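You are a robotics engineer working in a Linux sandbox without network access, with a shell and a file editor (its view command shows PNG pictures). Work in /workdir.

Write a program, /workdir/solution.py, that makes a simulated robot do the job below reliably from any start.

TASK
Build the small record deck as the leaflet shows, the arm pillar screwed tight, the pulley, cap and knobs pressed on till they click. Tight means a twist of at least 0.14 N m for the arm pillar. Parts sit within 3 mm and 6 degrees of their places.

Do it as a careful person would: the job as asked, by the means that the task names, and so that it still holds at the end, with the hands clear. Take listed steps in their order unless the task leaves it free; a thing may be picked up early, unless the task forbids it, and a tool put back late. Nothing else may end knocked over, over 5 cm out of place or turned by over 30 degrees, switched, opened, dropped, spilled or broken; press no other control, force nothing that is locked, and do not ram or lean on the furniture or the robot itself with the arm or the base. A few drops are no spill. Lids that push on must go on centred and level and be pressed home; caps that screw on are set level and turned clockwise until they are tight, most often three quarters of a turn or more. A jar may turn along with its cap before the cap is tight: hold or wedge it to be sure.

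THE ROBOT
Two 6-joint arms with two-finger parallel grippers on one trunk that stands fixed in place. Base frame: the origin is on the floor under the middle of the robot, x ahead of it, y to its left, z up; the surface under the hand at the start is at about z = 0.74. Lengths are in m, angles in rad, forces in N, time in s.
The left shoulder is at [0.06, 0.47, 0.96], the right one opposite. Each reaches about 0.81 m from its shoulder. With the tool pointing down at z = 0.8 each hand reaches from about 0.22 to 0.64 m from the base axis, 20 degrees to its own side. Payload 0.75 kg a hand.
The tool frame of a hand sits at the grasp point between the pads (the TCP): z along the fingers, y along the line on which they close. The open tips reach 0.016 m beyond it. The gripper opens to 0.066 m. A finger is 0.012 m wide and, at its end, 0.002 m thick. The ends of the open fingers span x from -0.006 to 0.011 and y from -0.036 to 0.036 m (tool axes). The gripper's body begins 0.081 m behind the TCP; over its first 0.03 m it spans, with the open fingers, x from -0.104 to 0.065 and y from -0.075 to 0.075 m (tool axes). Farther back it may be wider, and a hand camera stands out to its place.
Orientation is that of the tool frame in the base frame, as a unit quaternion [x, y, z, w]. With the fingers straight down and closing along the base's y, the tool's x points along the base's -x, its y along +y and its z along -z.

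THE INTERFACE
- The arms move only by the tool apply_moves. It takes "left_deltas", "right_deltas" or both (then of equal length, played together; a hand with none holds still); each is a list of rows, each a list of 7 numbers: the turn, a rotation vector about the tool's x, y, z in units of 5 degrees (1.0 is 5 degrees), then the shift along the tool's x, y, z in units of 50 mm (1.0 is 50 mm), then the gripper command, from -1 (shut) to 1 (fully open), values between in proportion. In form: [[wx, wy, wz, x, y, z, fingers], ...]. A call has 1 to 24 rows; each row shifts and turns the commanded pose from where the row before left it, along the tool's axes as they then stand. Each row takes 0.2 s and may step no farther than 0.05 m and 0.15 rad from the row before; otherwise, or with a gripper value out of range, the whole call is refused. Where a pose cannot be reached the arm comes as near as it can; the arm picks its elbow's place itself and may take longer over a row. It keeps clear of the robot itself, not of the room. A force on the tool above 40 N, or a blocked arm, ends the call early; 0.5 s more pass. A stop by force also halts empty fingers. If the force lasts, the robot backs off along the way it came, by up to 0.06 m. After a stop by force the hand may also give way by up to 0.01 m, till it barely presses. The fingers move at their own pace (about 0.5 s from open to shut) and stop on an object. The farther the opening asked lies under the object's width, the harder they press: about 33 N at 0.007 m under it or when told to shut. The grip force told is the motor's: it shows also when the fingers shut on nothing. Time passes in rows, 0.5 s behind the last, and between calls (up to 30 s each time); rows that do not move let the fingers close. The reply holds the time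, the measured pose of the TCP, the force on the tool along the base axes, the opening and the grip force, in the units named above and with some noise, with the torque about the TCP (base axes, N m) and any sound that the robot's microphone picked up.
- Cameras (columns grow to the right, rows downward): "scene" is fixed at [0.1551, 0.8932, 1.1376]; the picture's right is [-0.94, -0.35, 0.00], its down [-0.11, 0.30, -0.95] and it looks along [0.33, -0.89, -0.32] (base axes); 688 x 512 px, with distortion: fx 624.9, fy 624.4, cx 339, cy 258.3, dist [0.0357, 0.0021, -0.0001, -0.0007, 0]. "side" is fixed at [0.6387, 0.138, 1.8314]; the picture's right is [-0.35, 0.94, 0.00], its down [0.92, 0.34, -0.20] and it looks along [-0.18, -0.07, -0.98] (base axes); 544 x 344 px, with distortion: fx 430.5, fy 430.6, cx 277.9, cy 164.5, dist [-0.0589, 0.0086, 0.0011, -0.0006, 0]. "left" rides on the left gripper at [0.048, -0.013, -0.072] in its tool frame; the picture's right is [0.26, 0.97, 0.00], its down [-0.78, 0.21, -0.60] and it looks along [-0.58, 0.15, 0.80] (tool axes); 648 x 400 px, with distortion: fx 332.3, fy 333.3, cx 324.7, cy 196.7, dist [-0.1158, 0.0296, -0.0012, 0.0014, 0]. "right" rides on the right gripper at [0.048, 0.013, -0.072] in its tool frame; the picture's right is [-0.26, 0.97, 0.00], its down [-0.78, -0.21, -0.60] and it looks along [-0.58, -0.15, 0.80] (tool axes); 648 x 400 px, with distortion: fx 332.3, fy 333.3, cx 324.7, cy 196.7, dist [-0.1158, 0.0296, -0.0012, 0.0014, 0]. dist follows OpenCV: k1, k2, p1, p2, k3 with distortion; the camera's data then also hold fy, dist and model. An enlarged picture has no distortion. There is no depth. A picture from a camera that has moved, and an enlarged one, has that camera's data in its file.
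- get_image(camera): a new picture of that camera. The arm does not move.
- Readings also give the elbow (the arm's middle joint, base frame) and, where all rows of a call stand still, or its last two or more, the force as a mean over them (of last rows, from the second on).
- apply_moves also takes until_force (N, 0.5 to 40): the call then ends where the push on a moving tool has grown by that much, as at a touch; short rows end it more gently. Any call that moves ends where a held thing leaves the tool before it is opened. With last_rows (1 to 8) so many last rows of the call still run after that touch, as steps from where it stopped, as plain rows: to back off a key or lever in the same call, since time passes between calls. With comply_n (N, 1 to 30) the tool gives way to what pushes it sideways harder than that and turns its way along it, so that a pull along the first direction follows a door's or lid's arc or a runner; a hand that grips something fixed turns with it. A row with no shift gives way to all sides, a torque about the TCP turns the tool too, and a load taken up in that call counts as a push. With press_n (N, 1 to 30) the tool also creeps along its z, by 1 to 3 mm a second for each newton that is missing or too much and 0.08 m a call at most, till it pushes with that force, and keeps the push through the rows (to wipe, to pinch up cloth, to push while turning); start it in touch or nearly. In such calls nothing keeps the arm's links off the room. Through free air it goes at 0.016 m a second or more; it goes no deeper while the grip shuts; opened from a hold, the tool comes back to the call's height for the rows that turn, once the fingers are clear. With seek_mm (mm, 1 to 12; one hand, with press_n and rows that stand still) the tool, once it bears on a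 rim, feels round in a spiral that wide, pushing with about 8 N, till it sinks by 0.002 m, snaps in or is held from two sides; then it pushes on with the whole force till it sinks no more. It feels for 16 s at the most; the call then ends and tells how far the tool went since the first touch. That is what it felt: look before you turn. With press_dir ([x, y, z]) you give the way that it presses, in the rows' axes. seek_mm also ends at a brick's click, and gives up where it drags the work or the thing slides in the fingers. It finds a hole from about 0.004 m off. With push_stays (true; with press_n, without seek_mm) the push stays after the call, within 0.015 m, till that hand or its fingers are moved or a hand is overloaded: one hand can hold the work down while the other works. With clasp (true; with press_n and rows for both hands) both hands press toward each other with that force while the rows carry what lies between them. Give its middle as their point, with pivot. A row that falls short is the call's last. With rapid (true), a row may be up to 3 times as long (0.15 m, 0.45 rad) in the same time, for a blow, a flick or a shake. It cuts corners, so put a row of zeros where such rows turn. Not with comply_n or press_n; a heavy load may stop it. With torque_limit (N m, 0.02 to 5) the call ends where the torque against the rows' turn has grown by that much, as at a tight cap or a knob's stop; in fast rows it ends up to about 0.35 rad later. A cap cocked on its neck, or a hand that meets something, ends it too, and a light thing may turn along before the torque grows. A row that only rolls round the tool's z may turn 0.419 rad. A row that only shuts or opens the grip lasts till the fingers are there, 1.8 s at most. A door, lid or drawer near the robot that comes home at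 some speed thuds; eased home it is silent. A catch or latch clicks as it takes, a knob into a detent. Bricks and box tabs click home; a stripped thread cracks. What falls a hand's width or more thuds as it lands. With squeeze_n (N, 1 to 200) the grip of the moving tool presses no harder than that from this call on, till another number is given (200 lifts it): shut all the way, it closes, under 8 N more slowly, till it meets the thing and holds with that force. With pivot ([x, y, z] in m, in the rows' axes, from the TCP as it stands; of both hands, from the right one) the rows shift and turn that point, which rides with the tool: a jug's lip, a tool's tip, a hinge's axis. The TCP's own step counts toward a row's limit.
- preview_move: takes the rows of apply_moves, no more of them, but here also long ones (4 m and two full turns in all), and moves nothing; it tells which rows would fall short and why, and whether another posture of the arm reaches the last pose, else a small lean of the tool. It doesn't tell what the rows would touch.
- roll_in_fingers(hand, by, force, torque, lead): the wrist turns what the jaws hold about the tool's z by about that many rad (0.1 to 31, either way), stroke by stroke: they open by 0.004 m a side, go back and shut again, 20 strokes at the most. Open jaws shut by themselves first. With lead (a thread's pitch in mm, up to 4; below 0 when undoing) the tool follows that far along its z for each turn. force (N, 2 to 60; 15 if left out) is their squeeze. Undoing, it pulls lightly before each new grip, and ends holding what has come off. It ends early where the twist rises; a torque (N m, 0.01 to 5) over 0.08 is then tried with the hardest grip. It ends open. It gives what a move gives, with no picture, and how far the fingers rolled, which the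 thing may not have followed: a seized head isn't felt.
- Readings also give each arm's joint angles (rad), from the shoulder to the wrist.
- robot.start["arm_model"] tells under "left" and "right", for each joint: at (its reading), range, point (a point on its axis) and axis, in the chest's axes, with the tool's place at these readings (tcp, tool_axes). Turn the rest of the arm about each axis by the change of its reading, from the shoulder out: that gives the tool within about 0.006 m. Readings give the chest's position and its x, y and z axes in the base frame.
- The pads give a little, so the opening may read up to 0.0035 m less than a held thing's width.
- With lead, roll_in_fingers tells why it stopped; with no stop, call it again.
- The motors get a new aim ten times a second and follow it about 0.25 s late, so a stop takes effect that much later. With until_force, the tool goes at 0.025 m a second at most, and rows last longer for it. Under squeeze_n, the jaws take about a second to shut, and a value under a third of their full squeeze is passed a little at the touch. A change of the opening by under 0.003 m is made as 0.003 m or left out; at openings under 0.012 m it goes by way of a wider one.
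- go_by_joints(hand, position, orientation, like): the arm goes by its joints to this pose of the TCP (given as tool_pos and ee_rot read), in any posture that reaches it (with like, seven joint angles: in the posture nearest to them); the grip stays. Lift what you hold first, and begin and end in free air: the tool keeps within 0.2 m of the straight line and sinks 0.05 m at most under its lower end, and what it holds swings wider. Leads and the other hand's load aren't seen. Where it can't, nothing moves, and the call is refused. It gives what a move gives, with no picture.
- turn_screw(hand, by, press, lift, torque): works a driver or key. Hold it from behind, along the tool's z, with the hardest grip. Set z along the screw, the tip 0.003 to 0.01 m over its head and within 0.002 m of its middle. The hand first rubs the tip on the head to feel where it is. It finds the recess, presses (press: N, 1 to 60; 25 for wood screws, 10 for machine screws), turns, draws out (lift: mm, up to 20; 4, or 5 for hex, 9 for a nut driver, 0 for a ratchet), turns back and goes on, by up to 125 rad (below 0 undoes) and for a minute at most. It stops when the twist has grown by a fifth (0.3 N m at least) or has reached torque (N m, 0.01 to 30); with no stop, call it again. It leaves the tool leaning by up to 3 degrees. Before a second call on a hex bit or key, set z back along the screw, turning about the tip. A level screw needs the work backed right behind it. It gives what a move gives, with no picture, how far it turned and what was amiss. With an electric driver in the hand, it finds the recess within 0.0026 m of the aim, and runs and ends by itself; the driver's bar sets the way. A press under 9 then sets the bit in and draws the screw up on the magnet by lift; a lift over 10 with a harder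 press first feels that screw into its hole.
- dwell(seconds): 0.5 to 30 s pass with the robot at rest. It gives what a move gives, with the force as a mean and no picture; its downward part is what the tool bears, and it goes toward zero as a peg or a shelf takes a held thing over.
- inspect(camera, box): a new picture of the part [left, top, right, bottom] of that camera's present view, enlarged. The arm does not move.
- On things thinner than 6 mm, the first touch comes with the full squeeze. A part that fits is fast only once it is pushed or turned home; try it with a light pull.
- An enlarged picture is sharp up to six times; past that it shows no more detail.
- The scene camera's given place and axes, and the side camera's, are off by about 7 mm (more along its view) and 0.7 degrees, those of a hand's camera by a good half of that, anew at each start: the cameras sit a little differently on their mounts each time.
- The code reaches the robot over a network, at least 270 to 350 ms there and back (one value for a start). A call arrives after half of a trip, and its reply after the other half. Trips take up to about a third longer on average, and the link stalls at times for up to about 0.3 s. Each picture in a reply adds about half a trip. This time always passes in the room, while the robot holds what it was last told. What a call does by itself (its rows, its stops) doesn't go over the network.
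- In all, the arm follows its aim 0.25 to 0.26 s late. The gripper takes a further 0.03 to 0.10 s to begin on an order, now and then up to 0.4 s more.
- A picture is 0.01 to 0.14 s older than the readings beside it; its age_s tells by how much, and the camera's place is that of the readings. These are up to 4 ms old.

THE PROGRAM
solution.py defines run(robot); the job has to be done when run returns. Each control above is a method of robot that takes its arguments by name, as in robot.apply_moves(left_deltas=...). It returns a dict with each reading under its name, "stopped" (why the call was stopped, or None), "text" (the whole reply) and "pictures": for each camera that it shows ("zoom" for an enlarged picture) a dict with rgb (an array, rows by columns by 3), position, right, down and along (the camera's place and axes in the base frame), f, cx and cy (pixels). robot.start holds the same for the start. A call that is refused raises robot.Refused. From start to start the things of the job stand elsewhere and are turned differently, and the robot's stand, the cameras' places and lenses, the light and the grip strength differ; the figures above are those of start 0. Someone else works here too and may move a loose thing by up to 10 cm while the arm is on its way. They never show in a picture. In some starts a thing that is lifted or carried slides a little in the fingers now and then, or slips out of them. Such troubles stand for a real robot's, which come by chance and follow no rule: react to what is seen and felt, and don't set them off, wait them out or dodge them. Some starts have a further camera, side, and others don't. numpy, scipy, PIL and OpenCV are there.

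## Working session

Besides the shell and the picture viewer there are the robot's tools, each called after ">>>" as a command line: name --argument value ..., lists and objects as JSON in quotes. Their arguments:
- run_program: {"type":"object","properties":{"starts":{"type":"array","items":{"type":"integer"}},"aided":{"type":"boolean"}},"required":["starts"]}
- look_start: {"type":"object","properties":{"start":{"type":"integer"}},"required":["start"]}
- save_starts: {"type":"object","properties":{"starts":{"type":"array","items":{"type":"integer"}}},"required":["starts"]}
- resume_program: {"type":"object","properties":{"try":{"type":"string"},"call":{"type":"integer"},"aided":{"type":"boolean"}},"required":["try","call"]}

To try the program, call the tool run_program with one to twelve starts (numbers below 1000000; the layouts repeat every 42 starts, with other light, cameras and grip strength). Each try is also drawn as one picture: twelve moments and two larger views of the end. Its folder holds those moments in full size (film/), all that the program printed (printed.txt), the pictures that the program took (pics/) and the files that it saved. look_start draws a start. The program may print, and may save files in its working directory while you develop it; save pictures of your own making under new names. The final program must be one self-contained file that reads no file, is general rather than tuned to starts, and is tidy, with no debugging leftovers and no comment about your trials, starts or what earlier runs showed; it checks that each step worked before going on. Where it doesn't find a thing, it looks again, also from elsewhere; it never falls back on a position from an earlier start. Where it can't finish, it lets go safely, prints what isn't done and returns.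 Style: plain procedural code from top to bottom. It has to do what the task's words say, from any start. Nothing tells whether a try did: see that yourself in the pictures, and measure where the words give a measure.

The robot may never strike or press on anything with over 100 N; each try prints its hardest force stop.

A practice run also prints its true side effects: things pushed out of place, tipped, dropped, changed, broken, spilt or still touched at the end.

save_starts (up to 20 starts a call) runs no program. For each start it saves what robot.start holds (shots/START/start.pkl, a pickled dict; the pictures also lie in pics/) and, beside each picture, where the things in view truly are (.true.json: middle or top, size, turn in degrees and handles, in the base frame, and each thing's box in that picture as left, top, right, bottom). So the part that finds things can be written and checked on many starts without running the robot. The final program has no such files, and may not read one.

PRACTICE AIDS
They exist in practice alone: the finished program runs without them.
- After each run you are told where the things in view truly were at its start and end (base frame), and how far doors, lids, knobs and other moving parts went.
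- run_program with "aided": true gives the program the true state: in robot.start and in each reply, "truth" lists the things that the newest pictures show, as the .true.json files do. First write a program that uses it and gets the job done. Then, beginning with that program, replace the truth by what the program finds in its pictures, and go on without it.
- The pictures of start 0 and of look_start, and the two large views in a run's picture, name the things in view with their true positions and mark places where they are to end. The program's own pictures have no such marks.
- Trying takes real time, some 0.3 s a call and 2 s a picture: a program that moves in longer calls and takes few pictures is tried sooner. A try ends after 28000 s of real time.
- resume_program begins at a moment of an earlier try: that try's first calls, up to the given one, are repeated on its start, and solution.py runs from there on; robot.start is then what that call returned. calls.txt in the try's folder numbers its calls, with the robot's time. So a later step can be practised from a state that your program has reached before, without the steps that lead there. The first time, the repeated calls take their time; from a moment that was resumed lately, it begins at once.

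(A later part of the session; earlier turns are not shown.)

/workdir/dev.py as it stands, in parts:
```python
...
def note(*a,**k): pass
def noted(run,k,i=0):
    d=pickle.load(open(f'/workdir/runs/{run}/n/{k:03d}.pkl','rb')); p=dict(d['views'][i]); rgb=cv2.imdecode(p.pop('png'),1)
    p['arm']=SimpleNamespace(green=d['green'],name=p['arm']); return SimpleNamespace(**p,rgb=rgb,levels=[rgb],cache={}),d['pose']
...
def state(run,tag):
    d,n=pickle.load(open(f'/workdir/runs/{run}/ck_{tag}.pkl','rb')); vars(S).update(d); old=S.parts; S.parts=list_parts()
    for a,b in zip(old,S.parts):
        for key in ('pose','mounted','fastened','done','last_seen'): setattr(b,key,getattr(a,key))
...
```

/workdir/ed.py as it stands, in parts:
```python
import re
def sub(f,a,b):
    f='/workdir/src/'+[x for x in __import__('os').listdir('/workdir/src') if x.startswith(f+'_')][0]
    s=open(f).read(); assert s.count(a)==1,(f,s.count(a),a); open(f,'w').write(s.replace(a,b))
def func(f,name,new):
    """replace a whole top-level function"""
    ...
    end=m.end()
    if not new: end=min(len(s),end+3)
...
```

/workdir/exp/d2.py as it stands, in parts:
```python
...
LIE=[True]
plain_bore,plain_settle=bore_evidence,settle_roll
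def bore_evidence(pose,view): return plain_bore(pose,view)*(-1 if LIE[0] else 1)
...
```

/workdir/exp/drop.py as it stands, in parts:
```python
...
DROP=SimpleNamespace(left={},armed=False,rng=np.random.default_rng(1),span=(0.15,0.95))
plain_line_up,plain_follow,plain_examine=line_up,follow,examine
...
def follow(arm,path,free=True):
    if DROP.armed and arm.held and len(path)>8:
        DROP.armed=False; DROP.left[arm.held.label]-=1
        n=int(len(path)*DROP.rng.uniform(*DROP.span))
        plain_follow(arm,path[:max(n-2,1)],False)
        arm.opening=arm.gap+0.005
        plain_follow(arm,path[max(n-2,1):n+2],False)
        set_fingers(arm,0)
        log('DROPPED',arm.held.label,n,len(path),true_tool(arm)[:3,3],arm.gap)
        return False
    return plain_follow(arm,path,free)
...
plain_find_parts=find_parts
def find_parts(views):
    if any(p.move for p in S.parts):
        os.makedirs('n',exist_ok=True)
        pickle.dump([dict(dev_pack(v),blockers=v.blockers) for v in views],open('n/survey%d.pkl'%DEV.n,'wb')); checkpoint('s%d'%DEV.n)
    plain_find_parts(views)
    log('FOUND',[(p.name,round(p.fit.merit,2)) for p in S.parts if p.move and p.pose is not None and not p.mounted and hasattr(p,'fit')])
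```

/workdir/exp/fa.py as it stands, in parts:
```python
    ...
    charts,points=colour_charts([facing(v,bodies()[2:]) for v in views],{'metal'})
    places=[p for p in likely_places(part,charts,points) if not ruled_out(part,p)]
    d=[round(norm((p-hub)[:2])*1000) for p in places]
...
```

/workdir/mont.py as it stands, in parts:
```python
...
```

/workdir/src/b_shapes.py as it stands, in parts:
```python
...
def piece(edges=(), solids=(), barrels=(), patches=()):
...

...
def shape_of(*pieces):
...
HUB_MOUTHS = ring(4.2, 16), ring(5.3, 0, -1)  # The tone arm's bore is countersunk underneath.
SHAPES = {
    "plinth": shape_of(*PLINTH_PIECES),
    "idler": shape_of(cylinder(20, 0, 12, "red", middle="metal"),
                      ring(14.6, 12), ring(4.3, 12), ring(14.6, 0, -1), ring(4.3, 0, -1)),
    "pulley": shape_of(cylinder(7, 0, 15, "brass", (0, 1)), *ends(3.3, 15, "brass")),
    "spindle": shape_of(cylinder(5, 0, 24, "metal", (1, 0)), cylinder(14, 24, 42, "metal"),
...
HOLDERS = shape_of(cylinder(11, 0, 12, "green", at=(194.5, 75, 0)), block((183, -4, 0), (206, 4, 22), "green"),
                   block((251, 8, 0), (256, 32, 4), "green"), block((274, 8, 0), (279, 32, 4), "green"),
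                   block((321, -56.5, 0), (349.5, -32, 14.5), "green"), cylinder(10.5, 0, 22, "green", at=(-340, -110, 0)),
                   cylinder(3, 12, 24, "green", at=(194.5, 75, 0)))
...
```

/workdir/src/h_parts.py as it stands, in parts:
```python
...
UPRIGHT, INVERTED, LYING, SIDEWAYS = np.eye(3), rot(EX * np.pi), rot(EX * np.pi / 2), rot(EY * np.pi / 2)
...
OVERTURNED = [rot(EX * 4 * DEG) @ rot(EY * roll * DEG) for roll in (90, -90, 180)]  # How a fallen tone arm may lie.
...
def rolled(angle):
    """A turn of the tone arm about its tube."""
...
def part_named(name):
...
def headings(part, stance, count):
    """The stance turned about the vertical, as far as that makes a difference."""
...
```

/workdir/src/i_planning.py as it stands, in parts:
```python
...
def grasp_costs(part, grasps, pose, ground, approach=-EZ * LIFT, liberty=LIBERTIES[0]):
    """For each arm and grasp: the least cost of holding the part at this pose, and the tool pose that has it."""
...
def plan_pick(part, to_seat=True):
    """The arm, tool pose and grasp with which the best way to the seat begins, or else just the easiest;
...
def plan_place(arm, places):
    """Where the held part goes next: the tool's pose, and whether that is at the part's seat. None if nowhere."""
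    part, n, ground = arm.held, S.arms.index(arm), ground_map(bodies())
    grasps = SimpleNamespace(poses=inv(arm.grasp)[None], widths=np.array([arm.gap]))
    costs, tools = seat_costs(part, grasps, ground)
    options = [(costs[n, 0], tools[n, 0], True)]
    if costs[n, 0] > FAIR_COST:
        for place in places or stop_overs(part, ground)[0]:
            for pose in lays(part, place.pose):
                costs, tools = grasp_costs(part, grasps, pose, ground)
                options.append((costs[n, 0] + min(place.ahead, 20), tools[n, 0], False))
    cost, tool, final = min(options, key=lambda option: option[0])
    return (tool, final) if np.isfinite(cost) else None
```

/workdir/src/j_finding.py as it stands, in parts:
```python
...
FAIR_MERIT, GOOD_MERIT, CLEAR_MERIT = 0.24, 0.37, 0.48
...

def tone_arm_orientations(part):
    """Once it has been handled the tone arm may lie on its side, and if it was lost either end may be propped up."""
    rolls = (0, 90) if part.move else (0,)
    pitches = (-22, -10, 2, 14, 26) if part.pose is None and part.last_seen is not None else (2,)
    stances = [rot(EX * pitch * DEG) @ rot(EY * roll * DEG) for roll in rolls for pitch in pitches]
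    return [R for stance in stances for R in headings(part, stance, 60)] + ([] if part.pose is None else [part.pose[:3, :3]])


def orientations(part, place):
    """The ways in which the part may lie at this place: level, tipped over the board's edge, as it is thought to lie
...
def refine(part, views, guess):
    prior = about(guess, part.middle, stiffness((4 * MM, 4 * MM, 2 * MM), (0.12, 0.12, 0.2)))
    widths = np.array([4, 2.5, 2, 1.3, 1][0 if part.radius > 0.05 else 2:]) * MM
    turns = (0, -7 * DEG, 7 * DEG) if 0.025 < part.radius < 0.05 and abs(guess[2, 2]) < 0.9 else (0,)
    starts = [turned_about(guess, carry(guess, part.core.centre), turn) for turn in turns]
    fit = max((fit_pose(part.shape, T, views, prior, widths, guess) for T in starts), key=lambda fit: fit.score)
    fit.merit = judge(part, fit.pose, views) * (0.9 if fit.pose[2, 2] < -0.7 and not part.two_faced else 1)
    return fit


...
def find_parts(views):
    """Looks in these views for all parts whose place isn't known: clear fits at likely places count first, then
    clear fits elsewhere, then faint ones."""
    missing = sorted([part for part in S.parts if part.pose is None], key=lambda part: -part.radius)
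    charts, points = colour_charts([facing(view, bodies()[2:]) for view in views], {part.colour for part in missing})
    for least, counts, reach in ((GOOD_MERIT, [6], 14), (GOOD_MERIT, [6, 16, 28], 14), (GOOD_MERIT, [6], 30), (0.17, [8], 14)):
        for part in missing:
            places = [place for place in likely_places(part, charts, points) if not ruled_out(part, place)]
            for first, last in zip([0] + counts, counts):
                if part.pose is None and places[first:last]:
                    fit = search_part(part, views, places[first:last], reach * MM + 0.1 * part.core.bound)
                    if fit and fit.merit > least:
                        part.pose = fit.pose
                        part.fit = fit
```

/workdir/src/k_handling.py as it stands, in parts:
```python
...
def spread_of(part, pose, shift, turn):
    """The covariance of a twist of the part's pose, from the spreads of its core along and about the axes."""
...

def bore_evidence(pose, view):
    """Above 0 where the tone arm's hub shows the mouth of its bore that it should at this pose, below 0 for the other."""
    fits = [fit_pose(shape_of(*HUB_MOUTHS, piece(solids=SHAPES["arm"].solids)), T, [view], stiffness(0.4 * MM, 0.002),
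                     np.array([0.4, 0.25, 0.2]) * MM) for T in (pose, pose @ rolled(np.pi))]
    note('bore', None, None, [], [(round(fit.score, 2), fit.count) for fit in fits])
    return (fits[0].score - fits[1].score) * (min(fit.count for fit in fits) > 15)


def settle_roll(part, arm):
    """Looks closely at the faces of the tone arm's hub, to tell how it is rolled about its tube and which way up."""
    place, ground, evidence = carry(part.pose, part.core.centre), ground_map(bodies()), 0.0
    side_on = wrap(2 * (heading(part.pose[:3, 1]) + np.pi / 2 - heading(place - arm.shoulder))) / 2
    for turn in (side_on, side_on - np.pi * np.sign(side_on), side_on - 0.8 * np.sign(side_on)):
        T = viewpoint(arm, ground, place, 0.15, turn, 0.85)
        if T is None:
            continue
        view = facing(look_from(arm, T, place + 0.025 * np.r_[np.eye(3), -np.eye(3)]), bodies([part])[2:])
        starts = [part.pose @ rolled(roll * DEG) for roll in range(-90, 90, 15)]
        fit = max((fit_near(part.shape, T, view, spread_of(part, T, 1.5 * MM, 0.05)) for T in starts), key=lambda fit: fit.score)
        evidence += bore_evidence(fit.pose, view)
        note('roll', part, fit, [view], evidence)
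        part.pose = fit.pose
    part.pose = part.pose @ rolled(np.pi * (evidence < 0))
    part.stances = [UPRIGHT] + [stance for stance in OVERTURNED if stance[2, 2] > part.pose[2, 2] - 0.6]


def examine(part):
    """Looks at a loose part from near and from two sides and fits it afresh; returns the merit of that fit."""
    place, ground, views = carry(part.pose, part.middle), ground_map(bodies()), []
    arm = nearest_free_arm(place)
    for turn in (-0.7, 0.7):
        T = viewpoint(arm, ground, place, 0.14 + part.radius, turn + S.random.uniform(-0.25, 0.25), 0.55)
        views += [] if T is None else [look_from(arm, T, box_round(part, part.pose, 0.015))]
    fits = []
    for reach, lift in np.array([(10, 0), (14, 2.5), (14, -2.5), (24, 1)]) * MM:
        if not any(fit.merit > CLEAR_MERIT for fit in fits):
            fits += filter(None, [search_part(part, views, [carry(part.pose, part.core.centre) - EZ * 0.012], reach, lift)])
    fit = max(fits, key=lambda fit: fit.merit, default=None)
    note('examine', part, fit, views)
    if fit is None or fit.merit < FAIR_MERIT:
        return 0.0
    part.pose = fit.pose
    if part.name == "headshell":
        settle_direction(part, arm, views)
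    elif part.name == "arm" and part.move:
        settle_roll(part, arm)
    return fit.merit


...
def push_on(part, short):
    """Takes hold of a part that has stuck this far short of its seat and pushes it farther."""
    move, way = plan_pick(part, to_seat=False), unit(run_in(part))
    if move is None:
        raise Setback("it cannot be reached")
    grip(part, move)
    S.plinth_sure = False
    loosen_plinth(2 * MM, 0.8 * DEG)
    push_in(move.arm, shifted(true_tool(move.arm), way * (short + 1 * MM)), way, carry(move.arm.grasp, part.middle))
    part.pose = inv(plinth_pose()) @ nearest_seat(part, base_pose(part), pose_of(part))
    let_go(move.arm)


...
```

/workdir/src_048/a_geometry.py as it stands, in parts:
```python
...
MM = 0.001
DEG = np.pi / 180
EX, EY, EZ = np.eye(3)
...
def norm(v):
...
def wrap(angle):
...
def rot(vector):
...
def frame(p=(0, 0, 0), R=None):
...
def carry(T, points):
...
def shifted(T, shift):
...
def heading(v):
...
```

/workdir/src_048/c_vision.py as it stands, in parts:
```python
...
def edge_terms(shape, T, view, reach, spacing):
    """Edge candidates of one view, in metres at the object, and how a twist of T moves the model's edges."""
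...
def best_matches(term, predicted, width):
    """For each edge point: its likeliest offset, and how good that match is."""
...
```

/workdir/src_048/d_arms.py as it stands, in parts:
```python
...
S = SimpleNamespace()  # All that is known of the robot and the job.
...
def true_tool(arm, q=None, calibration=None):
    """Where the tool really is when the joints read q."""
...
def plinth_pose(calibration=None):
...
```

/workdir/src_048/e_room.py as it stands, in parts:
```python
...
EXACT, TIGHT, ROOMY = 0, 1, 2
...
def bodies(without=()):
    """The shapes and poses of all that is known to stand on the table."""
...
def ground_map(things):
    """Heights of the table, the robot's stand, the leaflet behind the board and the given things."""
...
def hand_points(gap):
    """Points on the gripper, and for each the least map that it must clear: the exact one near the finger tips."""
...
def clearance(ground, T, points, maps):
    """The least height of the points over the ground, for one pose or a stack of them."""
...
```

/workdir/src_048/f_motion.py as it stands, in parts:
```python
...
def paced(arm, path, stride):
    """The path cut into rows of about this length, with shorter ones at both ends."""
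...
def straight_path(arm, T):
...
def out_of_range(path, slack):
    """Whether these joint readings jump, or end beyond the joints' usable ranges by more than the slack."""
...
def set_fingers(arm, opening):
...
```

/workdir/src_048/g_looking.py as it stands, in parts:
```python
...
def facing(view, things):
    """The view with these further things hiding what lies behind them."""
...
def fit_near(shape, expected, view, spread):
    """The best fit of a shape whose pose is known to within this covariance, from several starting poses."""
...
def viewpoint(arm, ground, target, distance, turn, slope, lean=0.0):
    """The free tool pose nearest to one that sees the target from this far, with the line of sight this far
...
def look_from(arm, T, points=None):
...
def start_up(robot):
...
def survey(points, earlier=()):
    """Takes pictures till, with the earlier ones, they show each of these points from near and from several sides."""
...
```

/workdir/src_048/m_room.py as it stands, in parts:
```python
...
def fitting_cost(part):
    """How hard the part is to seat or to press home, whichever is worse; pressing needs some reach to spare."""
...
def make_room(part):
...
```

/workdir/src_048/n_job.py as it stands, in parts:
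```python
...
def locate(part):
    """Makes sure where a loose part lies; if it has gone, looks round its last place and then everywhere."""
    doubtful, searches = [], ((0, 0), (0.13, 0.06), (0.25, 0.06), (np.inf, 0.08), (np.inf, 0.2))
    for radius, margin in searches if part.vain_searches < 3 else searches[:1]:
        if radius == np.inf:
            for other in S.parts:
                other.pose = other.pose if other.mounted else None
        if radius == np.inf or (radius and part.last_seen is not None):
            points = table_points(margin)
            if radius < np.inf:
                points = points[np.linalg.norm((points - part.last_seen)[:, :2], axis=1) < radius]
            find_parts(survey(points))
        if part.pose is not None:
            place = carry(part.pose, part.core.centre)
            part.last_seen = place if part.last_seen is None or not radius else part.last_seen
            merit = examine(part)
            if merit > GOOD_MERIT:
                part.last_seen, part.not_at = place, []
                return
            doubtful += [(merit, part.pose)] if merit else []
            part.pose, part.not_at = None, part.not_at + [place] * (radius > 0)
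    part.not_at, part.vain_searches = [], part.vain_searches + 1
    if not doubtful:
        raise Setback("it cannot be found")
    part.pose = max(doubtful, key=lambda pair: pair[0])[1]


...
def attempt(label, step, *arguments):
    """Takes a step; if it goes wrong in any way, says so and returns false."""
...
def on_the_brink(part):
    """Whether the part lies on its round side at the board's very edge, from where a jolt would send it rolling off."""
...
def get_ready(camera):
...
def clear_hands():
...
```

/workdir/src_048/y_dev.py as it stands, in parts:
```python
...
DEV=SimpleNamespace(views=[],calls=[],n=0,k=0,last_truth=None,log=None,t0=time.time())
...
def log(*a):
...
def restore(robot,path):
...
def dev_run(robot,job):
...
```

```bash
cd /workdir && cat > tmp/e.py <<'EOF'
from ed import *
func('k','bore_evidence','''
def bore_evidence(pose, view):
    """Above 0 if the tone arm's hub shows the mouth of its bore that it should at this pose, below 0 if the other."""
    mouths = shape_of(*HUB_MOUTHS, piece(solids=SHAPES["arm"].solids))
    terms = [edge_terms(mouths, T, view, 1 * MM, 3) for T in (pose, pose @ rolled(np.pi))]
    if not all(terms):
        return 0.0
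    own, other = (best_matches(term, 0 * term.size, 0.25 * MM)[1].sum() / (len(term.size) + 10) for term in terms)
    return own - other
''')
func('k','settle_roll','''
def settle_roll(part, arm):
    """Looks closely at the tone arm's hub, to tell how it is rolled about its tube and which way up it lies."""
    place, ground, evidence, fits = carry(part.pose, part.core.centre), ground_map(bodies()), np.zeros(3), []
    side_on = wrap(2 * (heading(part.pose[:3, 1]) + np.pi / 2 - heading(place - arm.shoulder))) / 2
    for turn in side_on - np.array([0, 0.8, np.pi]) * np.sign(side_on):
        T = viewpoint(arm, ground, place, 0.15, turn, 0.8)
        if T is not None and norm(evidence) < 0.6:
            view = facing(look_from(arm, T, place + 0.025 * np.r_[np.eye(3), -np.eye(3)]), bodies([part])[2:])
            starts = [part.pose @ rolled(roll * DEG) for roll in range(-90, 90, 15)]
            fit = max((fit_near(part.shape, T, view, spread_of(part, T, 1.5 * MM, 0.04)) for T in starts), key=lambda fit: fit.score)
            evidence += bore_evidence(fit.pose, view) * fit.pose[:3, 2]
            fits += [fit] * (fit.count > 100 and fit.score > 0.4)
            note('roll', part, fit, [view], evidence)
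    pose = max(fits, key=lambda fit: fit.score * fit.count).pose if fits else part.pose
    part.pose = pose @ rolled(np.pi * ((evidence + 0.1 * EZ) @ pose[:3, 2] < 0))
    part.stances = [UPRIGHT] + [stance for stance in OVERTURNED if stance[2, 2] > part.pose[2, 2] - 0.6]
''')
func('i','lays','''
def lays(part, pose, heights=(4,)):
    """The poses in which the part may be let go to end in this one: the tone arm rolls the last bit by itself."""
    rolls = (-20, 20) if part.name == "arm" and len(part.stances) > 1 else ()
    return [pose] + [shifted(pose @ rolled(roll * DEG), EZ * height * MM) for height in heights for roll in rolls]
''')
sub('i','''            for pose in lays(part, place.pose):
                costs, tools = grasp_costs(part, grasps, pose, ground)
                options.append((costs[n, 0] + min(place.ahead, 20), tools[n, 0], False))
''','''            for pose, risk in zip(lays(part, place.pose, (4, 7.5)), (0, 0.1, 0.1, 0.7, 0.7)):
                costs, tools = grasp_costs(part, grasps, pose, ground)
                options.append((costs[n, 0] + risk + min(place.ahead, 20), tools[n, 0], False))
''')
func('j','likely_places','''
def likely_places(part, charts, points, near):
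    """The places where a patch of the part's colour and size stands out, the clearest first; those far from `near`,
    if that is given, count for less. The tone arm is looked for on its stand as well."""
    size = (0.65 if part.colour == "red" else 0.5) * part.core.bound / (3 * MM)
    standing_out = np.max([cv2.GaussianBlur(chart, (0, 0), size) - 0.8 * cv2.GaussianBlur(chart, (0, 0), 2.5 * size)
                           for chart in charts[part.colour]], axis=0)
    if near is not None:
        standing_out *= np.interp(np.linalg.norm((points - near)[..., :2], axis=2), (0.07, 0.18), (1, 0.25))
    peaks = (standing_out >= cv2.dilate(standing_out, np.ones((9, 9)))) & (standing_out > 0.12 * standing_out.max())
    stand = [carry(S.board, HOLDERS.solids[0].centre)] * (part.name == "arm")
    return stand + list(points[peaks][np.argsort(-standing_out[peaks])])
''')
sub('j','def find_parts(views):','def find_parts(views, near=None):')
sub('j','likely_places(part, charts, points) if','likely_places(part, charts, points, near) if')
sub('j','''and not part.two_faced else 1)
''','''and not part.two_faced else 1)
    fit.merit *= 0.83 if part.name == "arm" and part.last_seen is not None else 1  # Any long edge looks much like its tube.
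''')
sub('n','find_parts(survey(points))','find_parts(survey(points), part.last_seen if radius < 0.2 else None)')
EOF
PYTHONPATH=. python3 tmp/e.py; sed -i 's/def find_parts(views):/def find_parts(views,near=None):/; s/plain_find_parts(views)/plain_find_parts(views,near)/' exp/drop.py; sed -i 's/likely_places(part,charts,points)/likely_places(part,charts,points,part.last_seen)/' exp/fa.py; ./py exp/fa.py
```

```text
050_start430324 594 4 last_seen [ 0.496 -0.236  0.882] hub [ 0.534 -0.26   0.   ] [100, 6, 101, 26, 53, 82, 179, 175, 110, 43, 175, 102, 118, 133, 269, 166, 217, 225, 194, 156, 173, 170, 237, 129, 226, 164, 236, 243, 196, 250] [1, 0, 1, 1]
050_start430324 685 4 last_seen [ 0.412 -0.215  0.812] hub [ 0.451 -0.219  0.   ] [189, 93, 97, 23, 74, 3, 45, 93, 140, 138, 161, 165, 125, 244, 168, 198, 160, 231, 209, 160, 195, 241, 226, 272, 272, 260, 265, 303, 251, 136] [1, 1, 0, 1]
051_start430324 573 6 last_seen [ 0.556 -0.47   0.766] hub [ 0.604 -0.478  0.   ] [150, 49, 58, 4, 25, 67, 98, 188, 77, 62, 56, 96, 262, 283, 260, 319, 288, 173, 229, 286, 202, 189, 170, 178, 253, 206, 294, 270, 352, 332] [1, 1, 1, 1, 1, 1]
```

```bash
cd /workdir && python3 - <<'EOF'
s=open('exp/drop.py').read()
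s=s.replace("""        arm.opening=arm.gap+0.005
        plain_follow(arm,path[max(n-2,1):n+2],False)
""","""        T=true_tool(arm); tube=(T@arm.grasp)[:3,1]
        T=frame(T[:3,3]+EZ*0.03,rot(tube*DROP.rng.choice([-1,1])*DROP.rng.uniform(0.6,0.85))@T[:3,:3])
        if arm.held.name=='arm' and not out_of_range(np.array(straight_path(arm,T)),0) and clearance(ground_map(bodies()),T,hand_points(0.03)[0],ROOMY)>0.01:
            plain_follow(arm,paced(arm,np.array(straight_path(arm,T)),0.02),False); set_fingers(arm,0.045)
        else:
            arm.opening=arm.gap+0.005
            plain_follow(arm,path[max(n-2,1):n+2],False)
""")
open('exp/drop.py','w').write(s)
EOF
cat > exp/d1.py <<'EOF'
def job(robot):
    restore(robot,'/workdir/runs/049_start430324/ck_6arm.pkl')
    part=part_named('arm'); part.pose=S.board@frame((0.1945,0.075,0.012))
    DROP.left['tone arm']=6; DROP.rng=np.random.default_rng(5); DROP.span=(0.25,0.9)
    upset,bad,left=False,0,6
    while not part.done and bad<5 and time.time()-DEV.t0<2100:
        upset=not attempt(part.label,recover if upset else advance,part)
        bad=0 if DROP.left['tone arm']!=left else bad+upset; left=DROP.left['tone arm']
        if left==0 and any(a.held and a.width>0.015 for a in S.arms) and not upset: break
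    print(left,bad)
def run(robot): dev_run(robot,job)
EOF
./mk exp/drop.py exp/d1.py; rm -rf runs/05[01]*/pics runs/05[01]*/film runs/049*/pics runs/049*/film
```

```text
2866 solution.py
```

>>> resume_program --try "049_start430324" --call 533 --aided true

```text
start 430324: the program ran to its end; ended at 2429 s after 449 calls; force stops 0; side effects: none; picture: runs/052_start430324/film.png
truly, at the start (base frame, m): deck plinth middle [0.551, -0.168, 0.776], turned 178.0 degrees; idler wheel middle [0.401, 0.082, 0.756], turned 87.0 degrees; platter spindle middle [0.373, 0.264, 0.775], turned 28.0 degrees; deck platter middle [0.565, 0.174, 0.767], turned -63.0 degrees; record weight middle [0.64, -0.435, 0.758], turned -2.0 degrees; arm rest middle [0.48, -0.475, 0.776], turned -90.0 degrees; tone arm middle [0.563, -0.335, 0.77], turned -90.0 degrees; counterweight middle [0.456, -0.351, 0.762], turned -116.0 degrees; headshell middle [0.431, -0.483, 0.76], turned 107.0 degrees; motor pulley middle [0.369, -0.119, 0.757], turned 37.0 degrees; arm pillar middle [0.451, -0.424, 0.763], turned 107.0 degrees; pivot cap middle [0.491, -0.409, 0.757], turned 163.0 degrees; deck knob middle [0.427, -0.308, 0.758], turned -70.0 degrees; deck knob middle [0.661, -0.387, 0.758], turned 30.0 degrees; record deck parts board middle [0.525, -0.14, 0.756], turned -90.0 degrees
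truly, at the end (base frame, m): deck plinth middle [0.513, -0.174, 0.776], turned 173.0 degrees; platter spindle middle [0.537, -0.185, 0.799], turned -32.0 degrees; deck platter middle [0.536, -0.185, 0.807], turned -107.0 degrees; record weight middle [0.64, -0.435, 0.758], turned -2.0 degrees; arm rest middle [0.411, -0.141, 0.798], turned -6.0 degrees; tone arm middle [0.432, -0.421, 0.765], turned 32.0 degrees; counterweight middle [0.456, -0.351, 0.762], turned -116.0 degrees; headshell middle [0.431, -0.483, 0.76], turned 107.0 degrees; arm pillar middle [0.402, -0.215, 0.811], turned -130.0 degrees; pivot cap middle [0.46, -0.404, 0.757], turned 175.0 degrees; deck knob middle [0.427, -0.308, 0.758], turned -70.0 degrees; deck knob middle [0.661, -0.387, 0.758], turned 30.0 degrees; record deck parts board middle [0.525, -0.14, 0.756], turned -90.0 degrees; record deck leaflet middle [0.857, -0.242, 0.873], turned -86.0 degrees
tone arm: the arm was stopped
tone arm: it is not on its seat
tone arm: the arm was stopped
tone arm: the arm was stopped
3 0
```

```bash
cd /workdir; W=150 ./lq 052_start430324 "measure|board" | sed 's/tone arm//; s/ n [0-9]* at/ at/'
```

```text
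537 11s #1 examine arm merit 0.51 edge 0.7 at [569.1 -329.0 772.4] axis [0. -0. 1.] 
537 11s TRUTH  [0.563, -0.335, 0.77] -90.0 0 [0.762, 0.778]
537 11s BELIEF  [569. -329. 772.] tilt 0 merit 0.51
537 11s #2 plan arm ('right', 0, (0.12), (0.13))
544 23s #8 closed arm [20.7 -0.55 0.5 0.3]
550 44s DROPPED  22 29 [0.44 -0.2 0.8] 0.0
550 44s #11 SETBACK plinth : the arm was stopped
586 109s #30 SETBACK plinth : it is not on its seat
618 170s CHECKPOINT s618 618
618 220s FOUND [('arm', (0.53))]
622 244s #47 examine arm merit 0.53 edge 0.8 at [449.1 -198.0 796.9] axis [-0.9 -0.2 -0.] 
624 252s #48 roll arm edge 0.76 at [449.4 -198.2 796.1] axis [-0.9 -0.2 -0.0] [-0.5 -0.1 -0.]
624 252s TRUTH  [0.444, -0.204, 0.794] -79.0 90 [0.778, 0.811]
624 252s BELIEF  [449. -198. 796.] tilt 90 merit 0.53
624 262s #49 plan arm ('right', 48, (0.66), (1.9))
630 281s #54 closed arm [6.9 0.41 -0.8 1.5]
638 306s #59 down arm [-0.03 -0.4 -1.6 -5.9 2.5 3.5]
645 325s #60 examine arm merit 0.51 edge 0.7 at [558.0 -467.3 759.7] axis [0.0 0.0 1.] 
647 333s #61 roll arm edge 0.77 at [558.2 -467.4 758.8] axis [0.0 0.0 1.] [0.0 0.0 0.7]
647 333s TRUTH  [0.551, -0.474, 0.757] 151.0 3 [0.745, 0.768]
647 333s BELIEF  [558. -467. 759.] tilt 3 merit 0.51
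647 333s #62 plan arm ('right', 8, (0.08), (0.11))
654 346s #68 closed arm [20.7 -0.38 -0.4 -0.0]
661 366s DROPPED  9 21 [0.53 -0.3 0.8] 0.0
661 366s #71 SETBACK plinth : the arm was stopped
696 431s CHECKPOINT s696 696
696 489s FOUND [('arm', (0.53))]
700 515s #88 examine arm merit 0.50 edge 0.8 at [532.9 -357.0 759.1] axis [0.0 0.0 1.] 
702 524s #89 roll arm edge 0.83 at [532.9 -357.2 758.9] axis [0.0 0.0 1.] [0.0 0.0 0.7]
702 524s TRUTH  [0.526, -0.363, 0.757] 151.0 3 [0.745, 0.768]
702 524s BELIEF  [533. -357. 759.] tilt 3 merit 0.50
702 524s #90 plan arm ('right', 12, (0.07), (0.1))
708 538s #95 closed arm [20.7 -0.86 0.6 1.3]
715 556s DROPPED  10 21 [0.52 -0.3 0.8] 0.0
715 556s #98 SETBACK plinth : the arm was stopped
750 621s CHECKPOINT s750 750
750 685s FOUND [('arm', (0.38))]
754 714s #115 examine arm merit 0.42 edge 0.6 at [557.3 -342.0 776.1] axis [-0.9 0.4 -0.0] 
756 726s #116 roll arm edge 0.76 at [557.1 -342.2 776.1] axis [-0.7 0.4 -0.4] [-0.3 0.2 -0.2]
758 736s #117 roll arm edge 0.73 at [558.0 -342.3 774.3] axis [-0.7 0.4 -0.4] [-0.3 0.2 -0.2]
760 746s #118 roll arm edge 0.82 at [557.2 -342.6 776.3] axis [-0.7 0.5 -0.4] [-0.6 0.4 -0.3]
760 746s TRUTH  [0.551, -0.349, 0.774] 1.0 116 [0.741, 0.807]
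760 746s BELIEF  [557. -343. 776.] tilt 116 merit 0.42
760 761s #119 plan arm ('right', 17, (0.53), (3.37))
766 782s #124 closed arm [6.9 0.58 0.6 0.9]
772 803s #129 down arm [1.42 -0.0 7.3 -2. -0.9 11.2]
779 829s #130 examine arm merit 0.35 edge 0.6 at [439.5 -414.7 764.1] axis [-0.5 0.8 0.0] 
781 841s #131 roll arm edge 0.78 at [439.8 -415.9 767.6] axis [-0.5 0.8 -0.] [-0.3 0.5 -0.]
781 841s TRUTH  [0.432, -0.421, 0.765] 32.0 90 [0.745, 0.785]
781 841s BELIEF  [440. -416. 768.] tilt 90 merit 0.35
789 857s CHECKPOINT s789 789
789 914s FOUND [('arm', (0.49))]
793 948s #136 examine arm merit 0.36 edge 0.6 at [439.2 -414.5 764.0] axis [-0.5 0.8 0.0] 
795 959s #137 roll arm edge 0.78 at [439.6 -415.8 767.4] axis [-0.5 0.8 -0.] [-0.3 0.5 -0.]
795 959s TRUTH  [0.432, -0.421, 0.765] 32.0 90 [0.745, 0.785]
795 959s BELIEF  [440. -416. 767.] tilt 90 merit 0.36
813 994s CHECKPOINT s813 813
813 1245s FOUND [('arm', (0.37))]
817 1273s #147 examine arm merit 0.21 edge 0.3 at [735.9 -193.1 775.0] axis [0.8 0.5 0.0] 
817 1273s TRUTH  [0.432, -0.421, 0.765] 32.0 90 [0.745, 0.785]
872 1364s CHECKPOINT s872 872
872 1849s FOUND [('arm', (0.26))]
877 1882s #175 examine arm merit 0.23 edge 0.3 at [774.1 -280.3 749.5] axis [-1. -0.0 -0.] 
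877 1882s TRUTH  [0.432, -0.421, 0.765] 32.0 90 [0.745, 0.785]
955 2006s CHECKPOINT s955 955
955 2482s FOUND [('arm', (0.34))]
960 2512s #214 examine arm merit 0.34 edge 0.5 at [781.0 -348.9 747.3] axis [1. 0.0 -0.0] 
962 2521s #215 roll arm edge 0.53 at [784.1 -346.0 745.1] axis [0.6 0.0 0.7] [0. 0. 0.]
964 2528s #216 roll arm edge 0.40 at [785.8 -346.7 742.9] axis [0.7 0.0 0.7] [0. 0. 0.]
964 2528s TRUTH  [0.432, -0.421, 0.765] 32.0 90 [0.745, 0.785]
964 2528s BELIEF  [784. -346. 745.] tilt 42 merit 0.34
964 2541s #217 room arm ('right', array([0.06, -0.08, 0.01]), array([-0.71, 0.71, 0.]), (0.01), (0.21952865933691823), (0.2727944755056382))
970 2558s #221 post plinth (0, 0.0057)
971 2562s #222 drag plinth [8.5 9.94 0.1 0.1 0.2 14.8 0.5 -3.8 5.7]
972 2567s #223 drag plinth [4.82 -2.2 0.5 0.5 0.0 8.5 -1.9 -5.9 5.7]
```

```bash
cd /workdir && cat > exp/pl9.py <<'EOF'
from dev import *
run='052_start430324'
state(run,'s872'); part=S.parts[6]
print([(p.name,p.pose is not None) for p in S.parts[6:]])
state(run,'s789'); part=S.parts[6]
v,T=noted(run,137); part.pose=T@rolled(np.pi*(T[:3,2]@(-0.3,0.5,0)<0)); part.stances=[UPRIGHT]+OVERTURNED[:2]
cap=S.parts[7]; print(cap.pose[:3,3]); cap.pose=shifted(cap.pose,(-0.031,0.005,0))
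for seat in (True,False):
    m=plan_pick(part,seat); print(m and (m.own_cost,m.cost,m.tool[:3,2]))
EOF
./py exp/pl9.py; R=runs/052_start430324/n; python3 mont.py tmp/a.png 3 400 $R/115_*0.jpg $R/117_*jpg $R/130_*0.jpg $R/131_*jpg $R/214_*0.jpg $R/215_*jpg
```

```text
[('arm', False), ('cap', False), ('headshell', False), ('counterweight', False), ('knob', False), ('knob', False), ('weight', False)]
[ 0.497 -0.404  0.753]
(np.float64(0.6684790910275668), np.float64(1.7838873537774385), array([ 0.502, -0.654, -0.565]))
(np.float64(0.5116836448770095), np.float64(0.5116836448770095), array([ 0.103,  0.06 , -0.993]))
```

View /workdir/tmp/a.png

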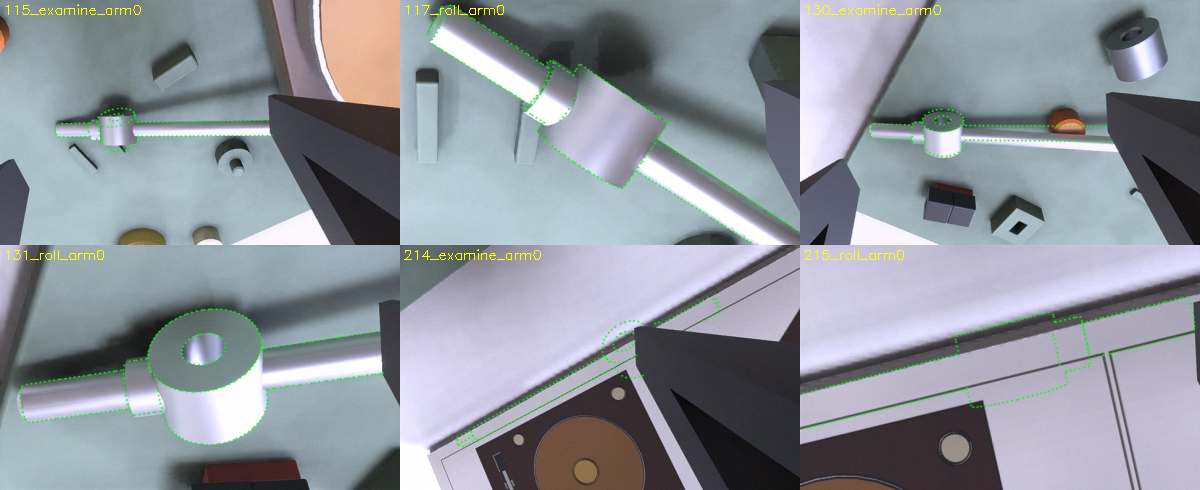

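```bash
cd /workdir && cat > tmp/e.py <<'EOF'
from ed import *
func('j','tone_arm_orientations','''
def tone_arm_orientations(part):
    """A tone arm that is looked for again may lie on its side, and either end of it may be propped up."""
    turns = [(0, 0)] if part.last_seen is None else [(pitch, roll) for pitch in (-22, -10, 2, 14, 26) for roll in (0, 90)]
    ways = [R for pitch, roll in turns for R in headings(part, rot(EX * pitch * DEG) @ rot(EY * roll * DEG), 60)]
    if part.pose is None:
        return ways
    return [R for R in ways if abs(R[2, 1]) < 0.1 or R[:, 1] @ part.pose[:3, 1] > 0.95] + [part.pose[:3, :3]]
''')
sub('j','''    fit.merit *= 0.83 if part.name == "arm" and part.last_seen is not None else 1  # Any long edge looks much like its tube.
''','''    if part.name == "arm" and part.pose is None and part.last_seen is not None:
        fit.merit *= 0.83  # Among so many orientations, some long edge will look much like its tube.
''')
sub('k','''how it is rolled about its tube and which way up it lies."""''','''how it is rolled about its tube and which way up it lies;
    false if no bore is to be seen."""''')
sub('k','''part.pose[2, 2] - 0.6]
''','''part.pose[2, 2] - 0.6]
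    return norm(evidence) > 0.3
''')
sub('k','''    elif part.name == "arm" and part.move:
        settle_roll(part, arm)
''','''    elif part.name == "arm" and (part.move or fit.merit < CLEAR_MERIT or fit.pose[2, 2] < 0.9):
        return max(fit.merit, CLEAR_MERIT) if settle_roll(part, arm) else 0.75 * fit.merit
''')
sub('n','''    if move is None:
        return make_room(stranded or part)
''','''    if move is None and part.move and np.isfinite(fitting_cost(part)):
        move = plan_pick(part, to_seat=False)  # It has fallen awkwardly and will lie better elsewhere.
    if move is None:
        return make_room(stranded or part)
''')
EOF
PYTHONPATH=. python3 tmp/e.py
cat > exp/d3.py <<'EOF'
def job(robot):
    start_up(robot); get_ready('scene')
    DROP.rng=np.random.default_rng(int(plinth_pose()[0,3]*1e5)); DROP.span=(0.15,0.95)
    for part in S.parts:
        if part.pose is not None and on_the_brink(part):
            attempt(part.label, lift_away, part); clear_hands(); attempt(part.label, locate, part)
    needs={'platter':'spindle','arm':'pillar'}
    for part in S.parts:
        base=part.base or needs.get(part.name)
        if base and not part_named(base).done: continue
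        note('checkpoint', part, None, [])
        DROP.left[part.label]=1
        upset,bad,t=False,0,time.time()
        while not part.done and bad<7 and time.time()-t<(1300 if part.name in('pillar','arm') else 800) and time.time()-DEV.t0<5400:
            upset=not attempt(part.label,recover if upset else advance,part); bad+=upset
        log('RESULT',part.label,part.done,bad,round(time.time()-t))
        if not part.done: clear_hands()
    clear_hands()
    print([p.label for p in S.parts if not p.done])
def run(robot): dev_run(robot,job)
EOF
./mk exp/drop.py exp/d3.py; rm -rf runs/052*/pics runs/052*/film
```

```text
2881 solution.py
```

>>> run_program --starts '[310,321]' --aided true

```text
start 310: the program ran to its end; ended at 4271 s after 1883 calls; force stops 0; side effects: none; picture: runs/053_start310/film.png
truly, at the start (base frame, m): deck plinth middle [0.465, 0.06, 0.776], turned -90.0 degrees; idler wheel middle [0.311, 0.44, 0.755], turned 164.0 degrees; platter spindle middle [0.397, 0.436, 0.785], turned -9.0 degrees; deck platter middle [0.515, 0.325, 0.767], turned -90.0 degrees; record weight middle [0.57, -0.275, 0.758], turned -90.0 degrees; arm rest middle [0.43, -0.275, 0.776], turned -90.0 degrees; tone arm middle [0.513, -0.135, 0.77], turned -90.0 degrees; counterweight middle [0.464, -0.276, 0.762], turned -48.0 degrees; headshell middle [0.408, -0.206, 0.76], turned 64.0 degrees; motor pulley middle [0.615, 0.192, 0.757], turned 21.0 degrees; arm pillar middle [0.626, -0.251, 0.763], turned -52.0 degrees; pivot cap middle [0.504, -0.274, 0.757], turned 60.0 degrees; deck knob middle [0.376, -0.292, 0.758], turned -90.0 degrees; deck knob middle [0.327, -0.254, 0.758], turned 91.0 degrees; record deck parts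 board middle [0.475, 0.06, 0.756], turned -90.0 degrees
truly, at the end (base frame, m): deck plinth middle [0.468, 0.059, 0.776], turned -90.0 degrees; idler wheel middle [0.515, 0.125, 0.795], turned 42.0 degrees; platter spindle middle [0.475, 0.084, 0.799], turned 149.0 degrees; deck platter middle [0.475, 0.084, 0.807], turned -106.0 degrees; record weight middle [0.475, 0.085, 0.832], turned -20.0 degrees; arm rest middle [0.448, -0.046, 0.798], turned -90.0 degrees; tone arm middle [0.486, -0.045, 0.818], turned -90.0 degrees; counterweight middle [0.548, -0.045, 0.818], turned 90.0 degrees; headshell middle [0.408, -0.044, 0.814], turned -91.0 degrees; motor pulley middle [0.489, 0.135, 0.795], turned 11.0 degrees; arm pillar middle [0.523, -0.045, 0.811], turned -81.0 degrees; pivot cap middle [0.566, -0.046, 0.793], turned 150.0 degrees; deck knob middle [0.388, 0.003, 0.796], turned -115.0 degrees; deck knob middle [0.392, 0.176, 0.796], turned 162.0 degrees
motor pulley: the arm was stopped
idler wheel: the arm was stopped
idler wheel: it is not on its seat
spindle: the arm was stopped
spindle: it is not on its seat
platter: the arm was stopped
arm rest: the arm was stopped
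arm rest: it is not on its seat
arm pillar: the arm was stopped
arm pillar: it is not on its seat
tone arm: the arm was stopped
pivot cap: the arm was stopped
pivot cap: it is not on its seat
pivot cap: something is in the way
pivot cap: something is in the way
pivot cap: something is in the way
pivot cap: something is in the way
pivot cap: something is in the way
headshell: the arm was stopped
counterweight: the arm was stopped
speed knob: the arm was stopped
volume knob: the arm was stopped
record weight: the arm was stopped
['pivot cap']

start 321: the program ran to its end; ended at 4801 s after 1901 calls; force stops 0; side effects: none; picture: runs/053_start321/film.png
truly, at the start (base frame, m): deck plinth middle [0.492, -0.076, 0.776], turned 104.0 degrees; idler wheel middle [0.359, 0.336, 0.746], turned 101.0 degrees; platter spindle middle [0.363, 0.187, 0.785], turned 44.0 degrees; deck platter middle [0.521, 0.227, 0.767], turned -2.0 degrees; record weight middle [0.56, -0.354, 0.758], turned 16.0 degrees; arm rest middle [0.43, -0.425, 0.776], turned -90.0 degrees; tone arm middle [0.513, -0.285, 0.77], turned -90.0 degrees; counterweight middle [0.39, -0.315, 0.762], turned -78.0 degrees; headshell middle [0.402, -0.366, 0.76], turned 66.0 degrees; motor pulley middle [0.329, -0.129, 0.757], turned -46.0 degrees; arm pillar middle [0.627, -0.368, 0.763], turned 168.0 degrees; pivot cap middle [0.32, -0.325, 0.757], turned -48.0 degrees; deck knob middle [0.3, -0.078, 0.751], turned 79.0 degrees; deck knob middle [0.316, -0.395, 0.758], turned 64.0 degrees; record deck parts board middle [0.475, -0.09, 0.756], turned -90.0 degrees
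truly, at the end (base frame, m): deck plinth middle [0.492, -0.075, 0.776], turned 103.0 degrees; idler wheel middle [0.46, -0.15, 0.795], turned 32.0 degrees; platter spindle middle [0.49, -0.101, 0.799], turned -40.0 degrees; deck platter middle [0.49, -0.101, 0.807], turned -10.0 degrees; record weight middle [0.56, -0.354, 0.758], turned 16.0 degrees; arm rest middle [0.666, 0.008, 0.746], turned 57.0 degrees; tone arm middle [0.451, 0.022, 0.818], turned 102.0 degrees; counterweight middle [0.39, 0.009, 0.818], turned -78.0 degrees; headshell middle [0.339, -0.006, 0.758], turned 96.0 degrees; arm pillar middle [0.414, 0.014, 0.811], turned 171.0 degrees; pivot cap middle [0.414, 0.014, 0.833], turned -165.0 degrees; deck knob middle [0.592, -0.172, 0.796], turned -176.0 degrees; deck knob middle [0.362, 0.094, 0.758], turned 4.0 degrees
motor pulley: the arm was stopped
motor pulley: it is not on its seat
idler wheel: the arm was stopped
spindle: the arm was stopped
platter: the arm was stopped
arm rest: the arm was stopped
arm rest: no hand can bring it to its place
arm rest: no hand can bring it to its place
arm rest: no hand can bring it to its place
arm rest: no hand can bring it to its place
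arm rest: no hand can bring it to its place
arm rest: no hand can bring it to its place
arm pillar: the arm was stopped
tone arm: the arm was stopped
pivot cap: the arm was stopped
headshell: the arm was stopped
counterweight: the arm was stopped
speed knob: the arm was stopped
speed knob: it is not on its seat
['arm rest', 'headshell', 'volume knob', 'record weight']
```

```bash
cd /workdir
rm -rf runs/053*/pics runs/053*/film; grep -h RESULT runs/053_start3*/log.txt | cut -c11- | tr '\n' ';'; echo; W=150 ./lq 053_start310 "board" | sed -n '/CHECKPOINT 7cap/,/RESULT pivot/p' | sed 's/ n [0-9]* at/ at/' | head -50
```

```text
RESULT motor pulley True 1 199;RESULT idler wheel True 2 217;RESULT spindle True 2 371;RESULT platter True 1 210;RESULT arm rest True 2 328;RESULT arm pillar True 2 832;RESULT tone arm True 1 704;RESULT pivot cap False 7 569;RESULT headshell True 1 211;RESULT counterweight True 1 177;RESULT speed knob True 1 390;RESULT volume knob True 1 167;RESULT record weight True 1 95;RESULT motor pulley True 2 272;RESULT idler wheel True 1 194;RESULT spindle True 1 243;RESULT platter True 1 265;RESULT arm rest False 7 785;RESULT arm pillar True 1 727;RESULT tone arm True 1 908;RESULT pivot cap True 1 209;RESULT headshell False 1 815;RESULT counterweight True 1 295;RESULT speed knob True 2 402;RESULT volume knob False 0 27;RESULT record weight False 0 0;
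1135 3135s CHECKPOINT 7cap 1135
1139 3141s #664 examine cap merit 0.77 edge 0.8 at [498.6 -273.5 759.3] axis [-0.0 -0. 1.] 
1139 3141s TRUTH pivot cap [0.505, -0.274, 0.757] 60.0 0 [0.75, 0.764]
1139 3141s BELIEF pivot cap [499. -274. 759.] tilt 0 merit 0.77
1139 3143s #665 plan cap ('right', 18, (0.23), (0.26))
1141 3147s #666 measure cap merit 0.69 edge 0.8 n 242 moved [-0.0 0.2 -0.2 -0.4 0.1 -0.] 
1147 3156s #672 closed cap [17.7 0.35 -0.7 0.4]
1150 3164s #673 measure cap merit 0.72 edge 0.8 n 241 moved [-0.2 0.0 0.4 -0.0 0.9 -0.] 
1150 3164s #674 measure cap merit 0.72 edge 0.8 n 241 moved [-0.2 0.0 0.4 -0.0 0.9 -0.] 
1153 3172s DROPPED pivot cap 14 17 [0.51 -0.0 0.8] 0.0
1153 3172s #675 SETBACK plinth pivot cap: the arm was stopped
1182 3230s #689 measure arm merit 0.65 edge 0.7 n 110 moved [-0.1 0.2 0. -0.0 -0.0 0.2] 
1183 3232s #690 measure cap merit 0.13 edge 0.2 n 236 moved [0.2 -0.5 0.4 -0.4 -0.7 0.0] 
1185 3235s #692 measure arm merit 0.61 edge 0.7 n 197 moved [-0.2 0.3 0. 0.0 -0.1 0.4] 
1186 3237s #693 measure cap merit 0.16 edge 0.2 n 187 moved [0.8 -2.3 -8.2 6.3 -3.6 0.4] 
1188 3241s #695 measure arm merit 0.57 edge 0.7 n 106 moved [0.0 0.4 -0. -0.0 -0.0 0.3] 
1189 3243s #696 measure cap merit 0.16 edge 0.2 n 178 moved [-1.5 1.2 -9.5 -3.6 4.3 0.3] 
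1189 3243s #697 SETBACK plinth pivot cap: it is not on its seat
1226 3311s CHECKPOINT s1226 1226
1226 3318s FOUND [('cap', (0.53))]
1231 3333s #716 examine cap merit 0.61 edge 0.8 at [553.0 -50.8 794.4] axis [-0. 0.0 -1.] 
1231 3333s TRUTH pivot cap [0.558, -0.051, 0.793] 149.0 180 [0.786, 0.8]
1231 3333s BELIEF pivot cap [553. -51. 794.] tilt 180 merit 0.61
1231 3342s #717 plan cap ('right', 48, (1.79), (3.77))
1233 3352s #718 measure cap merit 0.56 edge 0.6 n 142 moved [-0.8 0.5 0.0 0.2 0.2 0.] 
1236 3362s #722 SETBACK plinth pivot cap: something is in the way
1265 3416s #735 examine cap merit 0.64 edge 0.8 at [555. -50.3 794.7] axis [-0.0 0.0 -1.] 
1265 3416s TRUTH pivot cap [0.56, -0.05, 0.793] 149.0 180 [0.786, 0.8]
1265 3416s BELIEF pivot cap [555. -50. 795.] tilt 179 merit 0.64
1265 3424s #736 plan cap ('right', 38, (1.49), (3.84))
1267 3433s #737 measure cap merit 0.60 edge 0.7 n 152 moved [-0.7 0.5 -0.1 0.2 0.0 -0.] 
1273 3450s #744 SETBACK plinth pivot cap: something is in the way
1302 3505s #757 examine cap merit 0.61 edge 0.8 at [556.4 -50.1 794.3] axis [-0. 0. -1.] 
1302 3505s TRUTH pivot cap [0.561, -0.05, 0.793] 149.0 180 [0.786, 0.8]
1302 3505s BELIEF pivot cap [556. -50. 794.] tilt 180 merit 0.61
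1302 3514s #758 plan cap ('right', 45, (1.78), (3.85))
1304 3526s #759 measure cap merit 0.62 edge 0.7 n 146 moved [-0.8 0.6 0.1 0.2 0.3 0.] 
1306 3534s #762 SETBACK plinth pivot cap: something is in the way
1335 3593s #775 examine cap merit 0.60 edge 0.8 at [557.0 -49.6 794.3] axis [-0. 0.0 -1.] 
1335 3593s TRUTH pivot cap [0.562, -0.05, 0.793] 149.0 180 [0.786, 0.8]
1335 3593s BELIEF pivot cap [557. -50. 794.] tilt 179 merit 0.60
1335 3603s #776 plan cap ('right', 48, (1.89), (3.88))
1337 3613s #777 measure cap merit 0.60 edge 0.7 n 138 moved [-0.8 0.6 0.0 0.0 0.1 0.] 
1339 3619s #780 SETBACK plinth pivot cap: something is in the way
1368 3677s #793 examine cap merit 0.59 edge 0.8 at [559.4 -47.7 794.0] axis [-0.0 0.0 -1.] 
1368 3677s TRUTH pivot cap [0.564, -0.048, 0.793] 150.0 180 [0.786, 0.8]
1368 3677s BELIEF pivot cap [559. -48. 794.] tilt 179 merit 0.59
1368 3685s #794 plan cap ('right', 42, (1.66), (3.92))
1370 3694s #795 measure cap merit 0.60 edge 0.7 n 138 moved [-0.7 0.2 0.0 0.1 0.1 0.] 
1374 3703s #800 SETBACK plinth pivot cap: something is in the way
```

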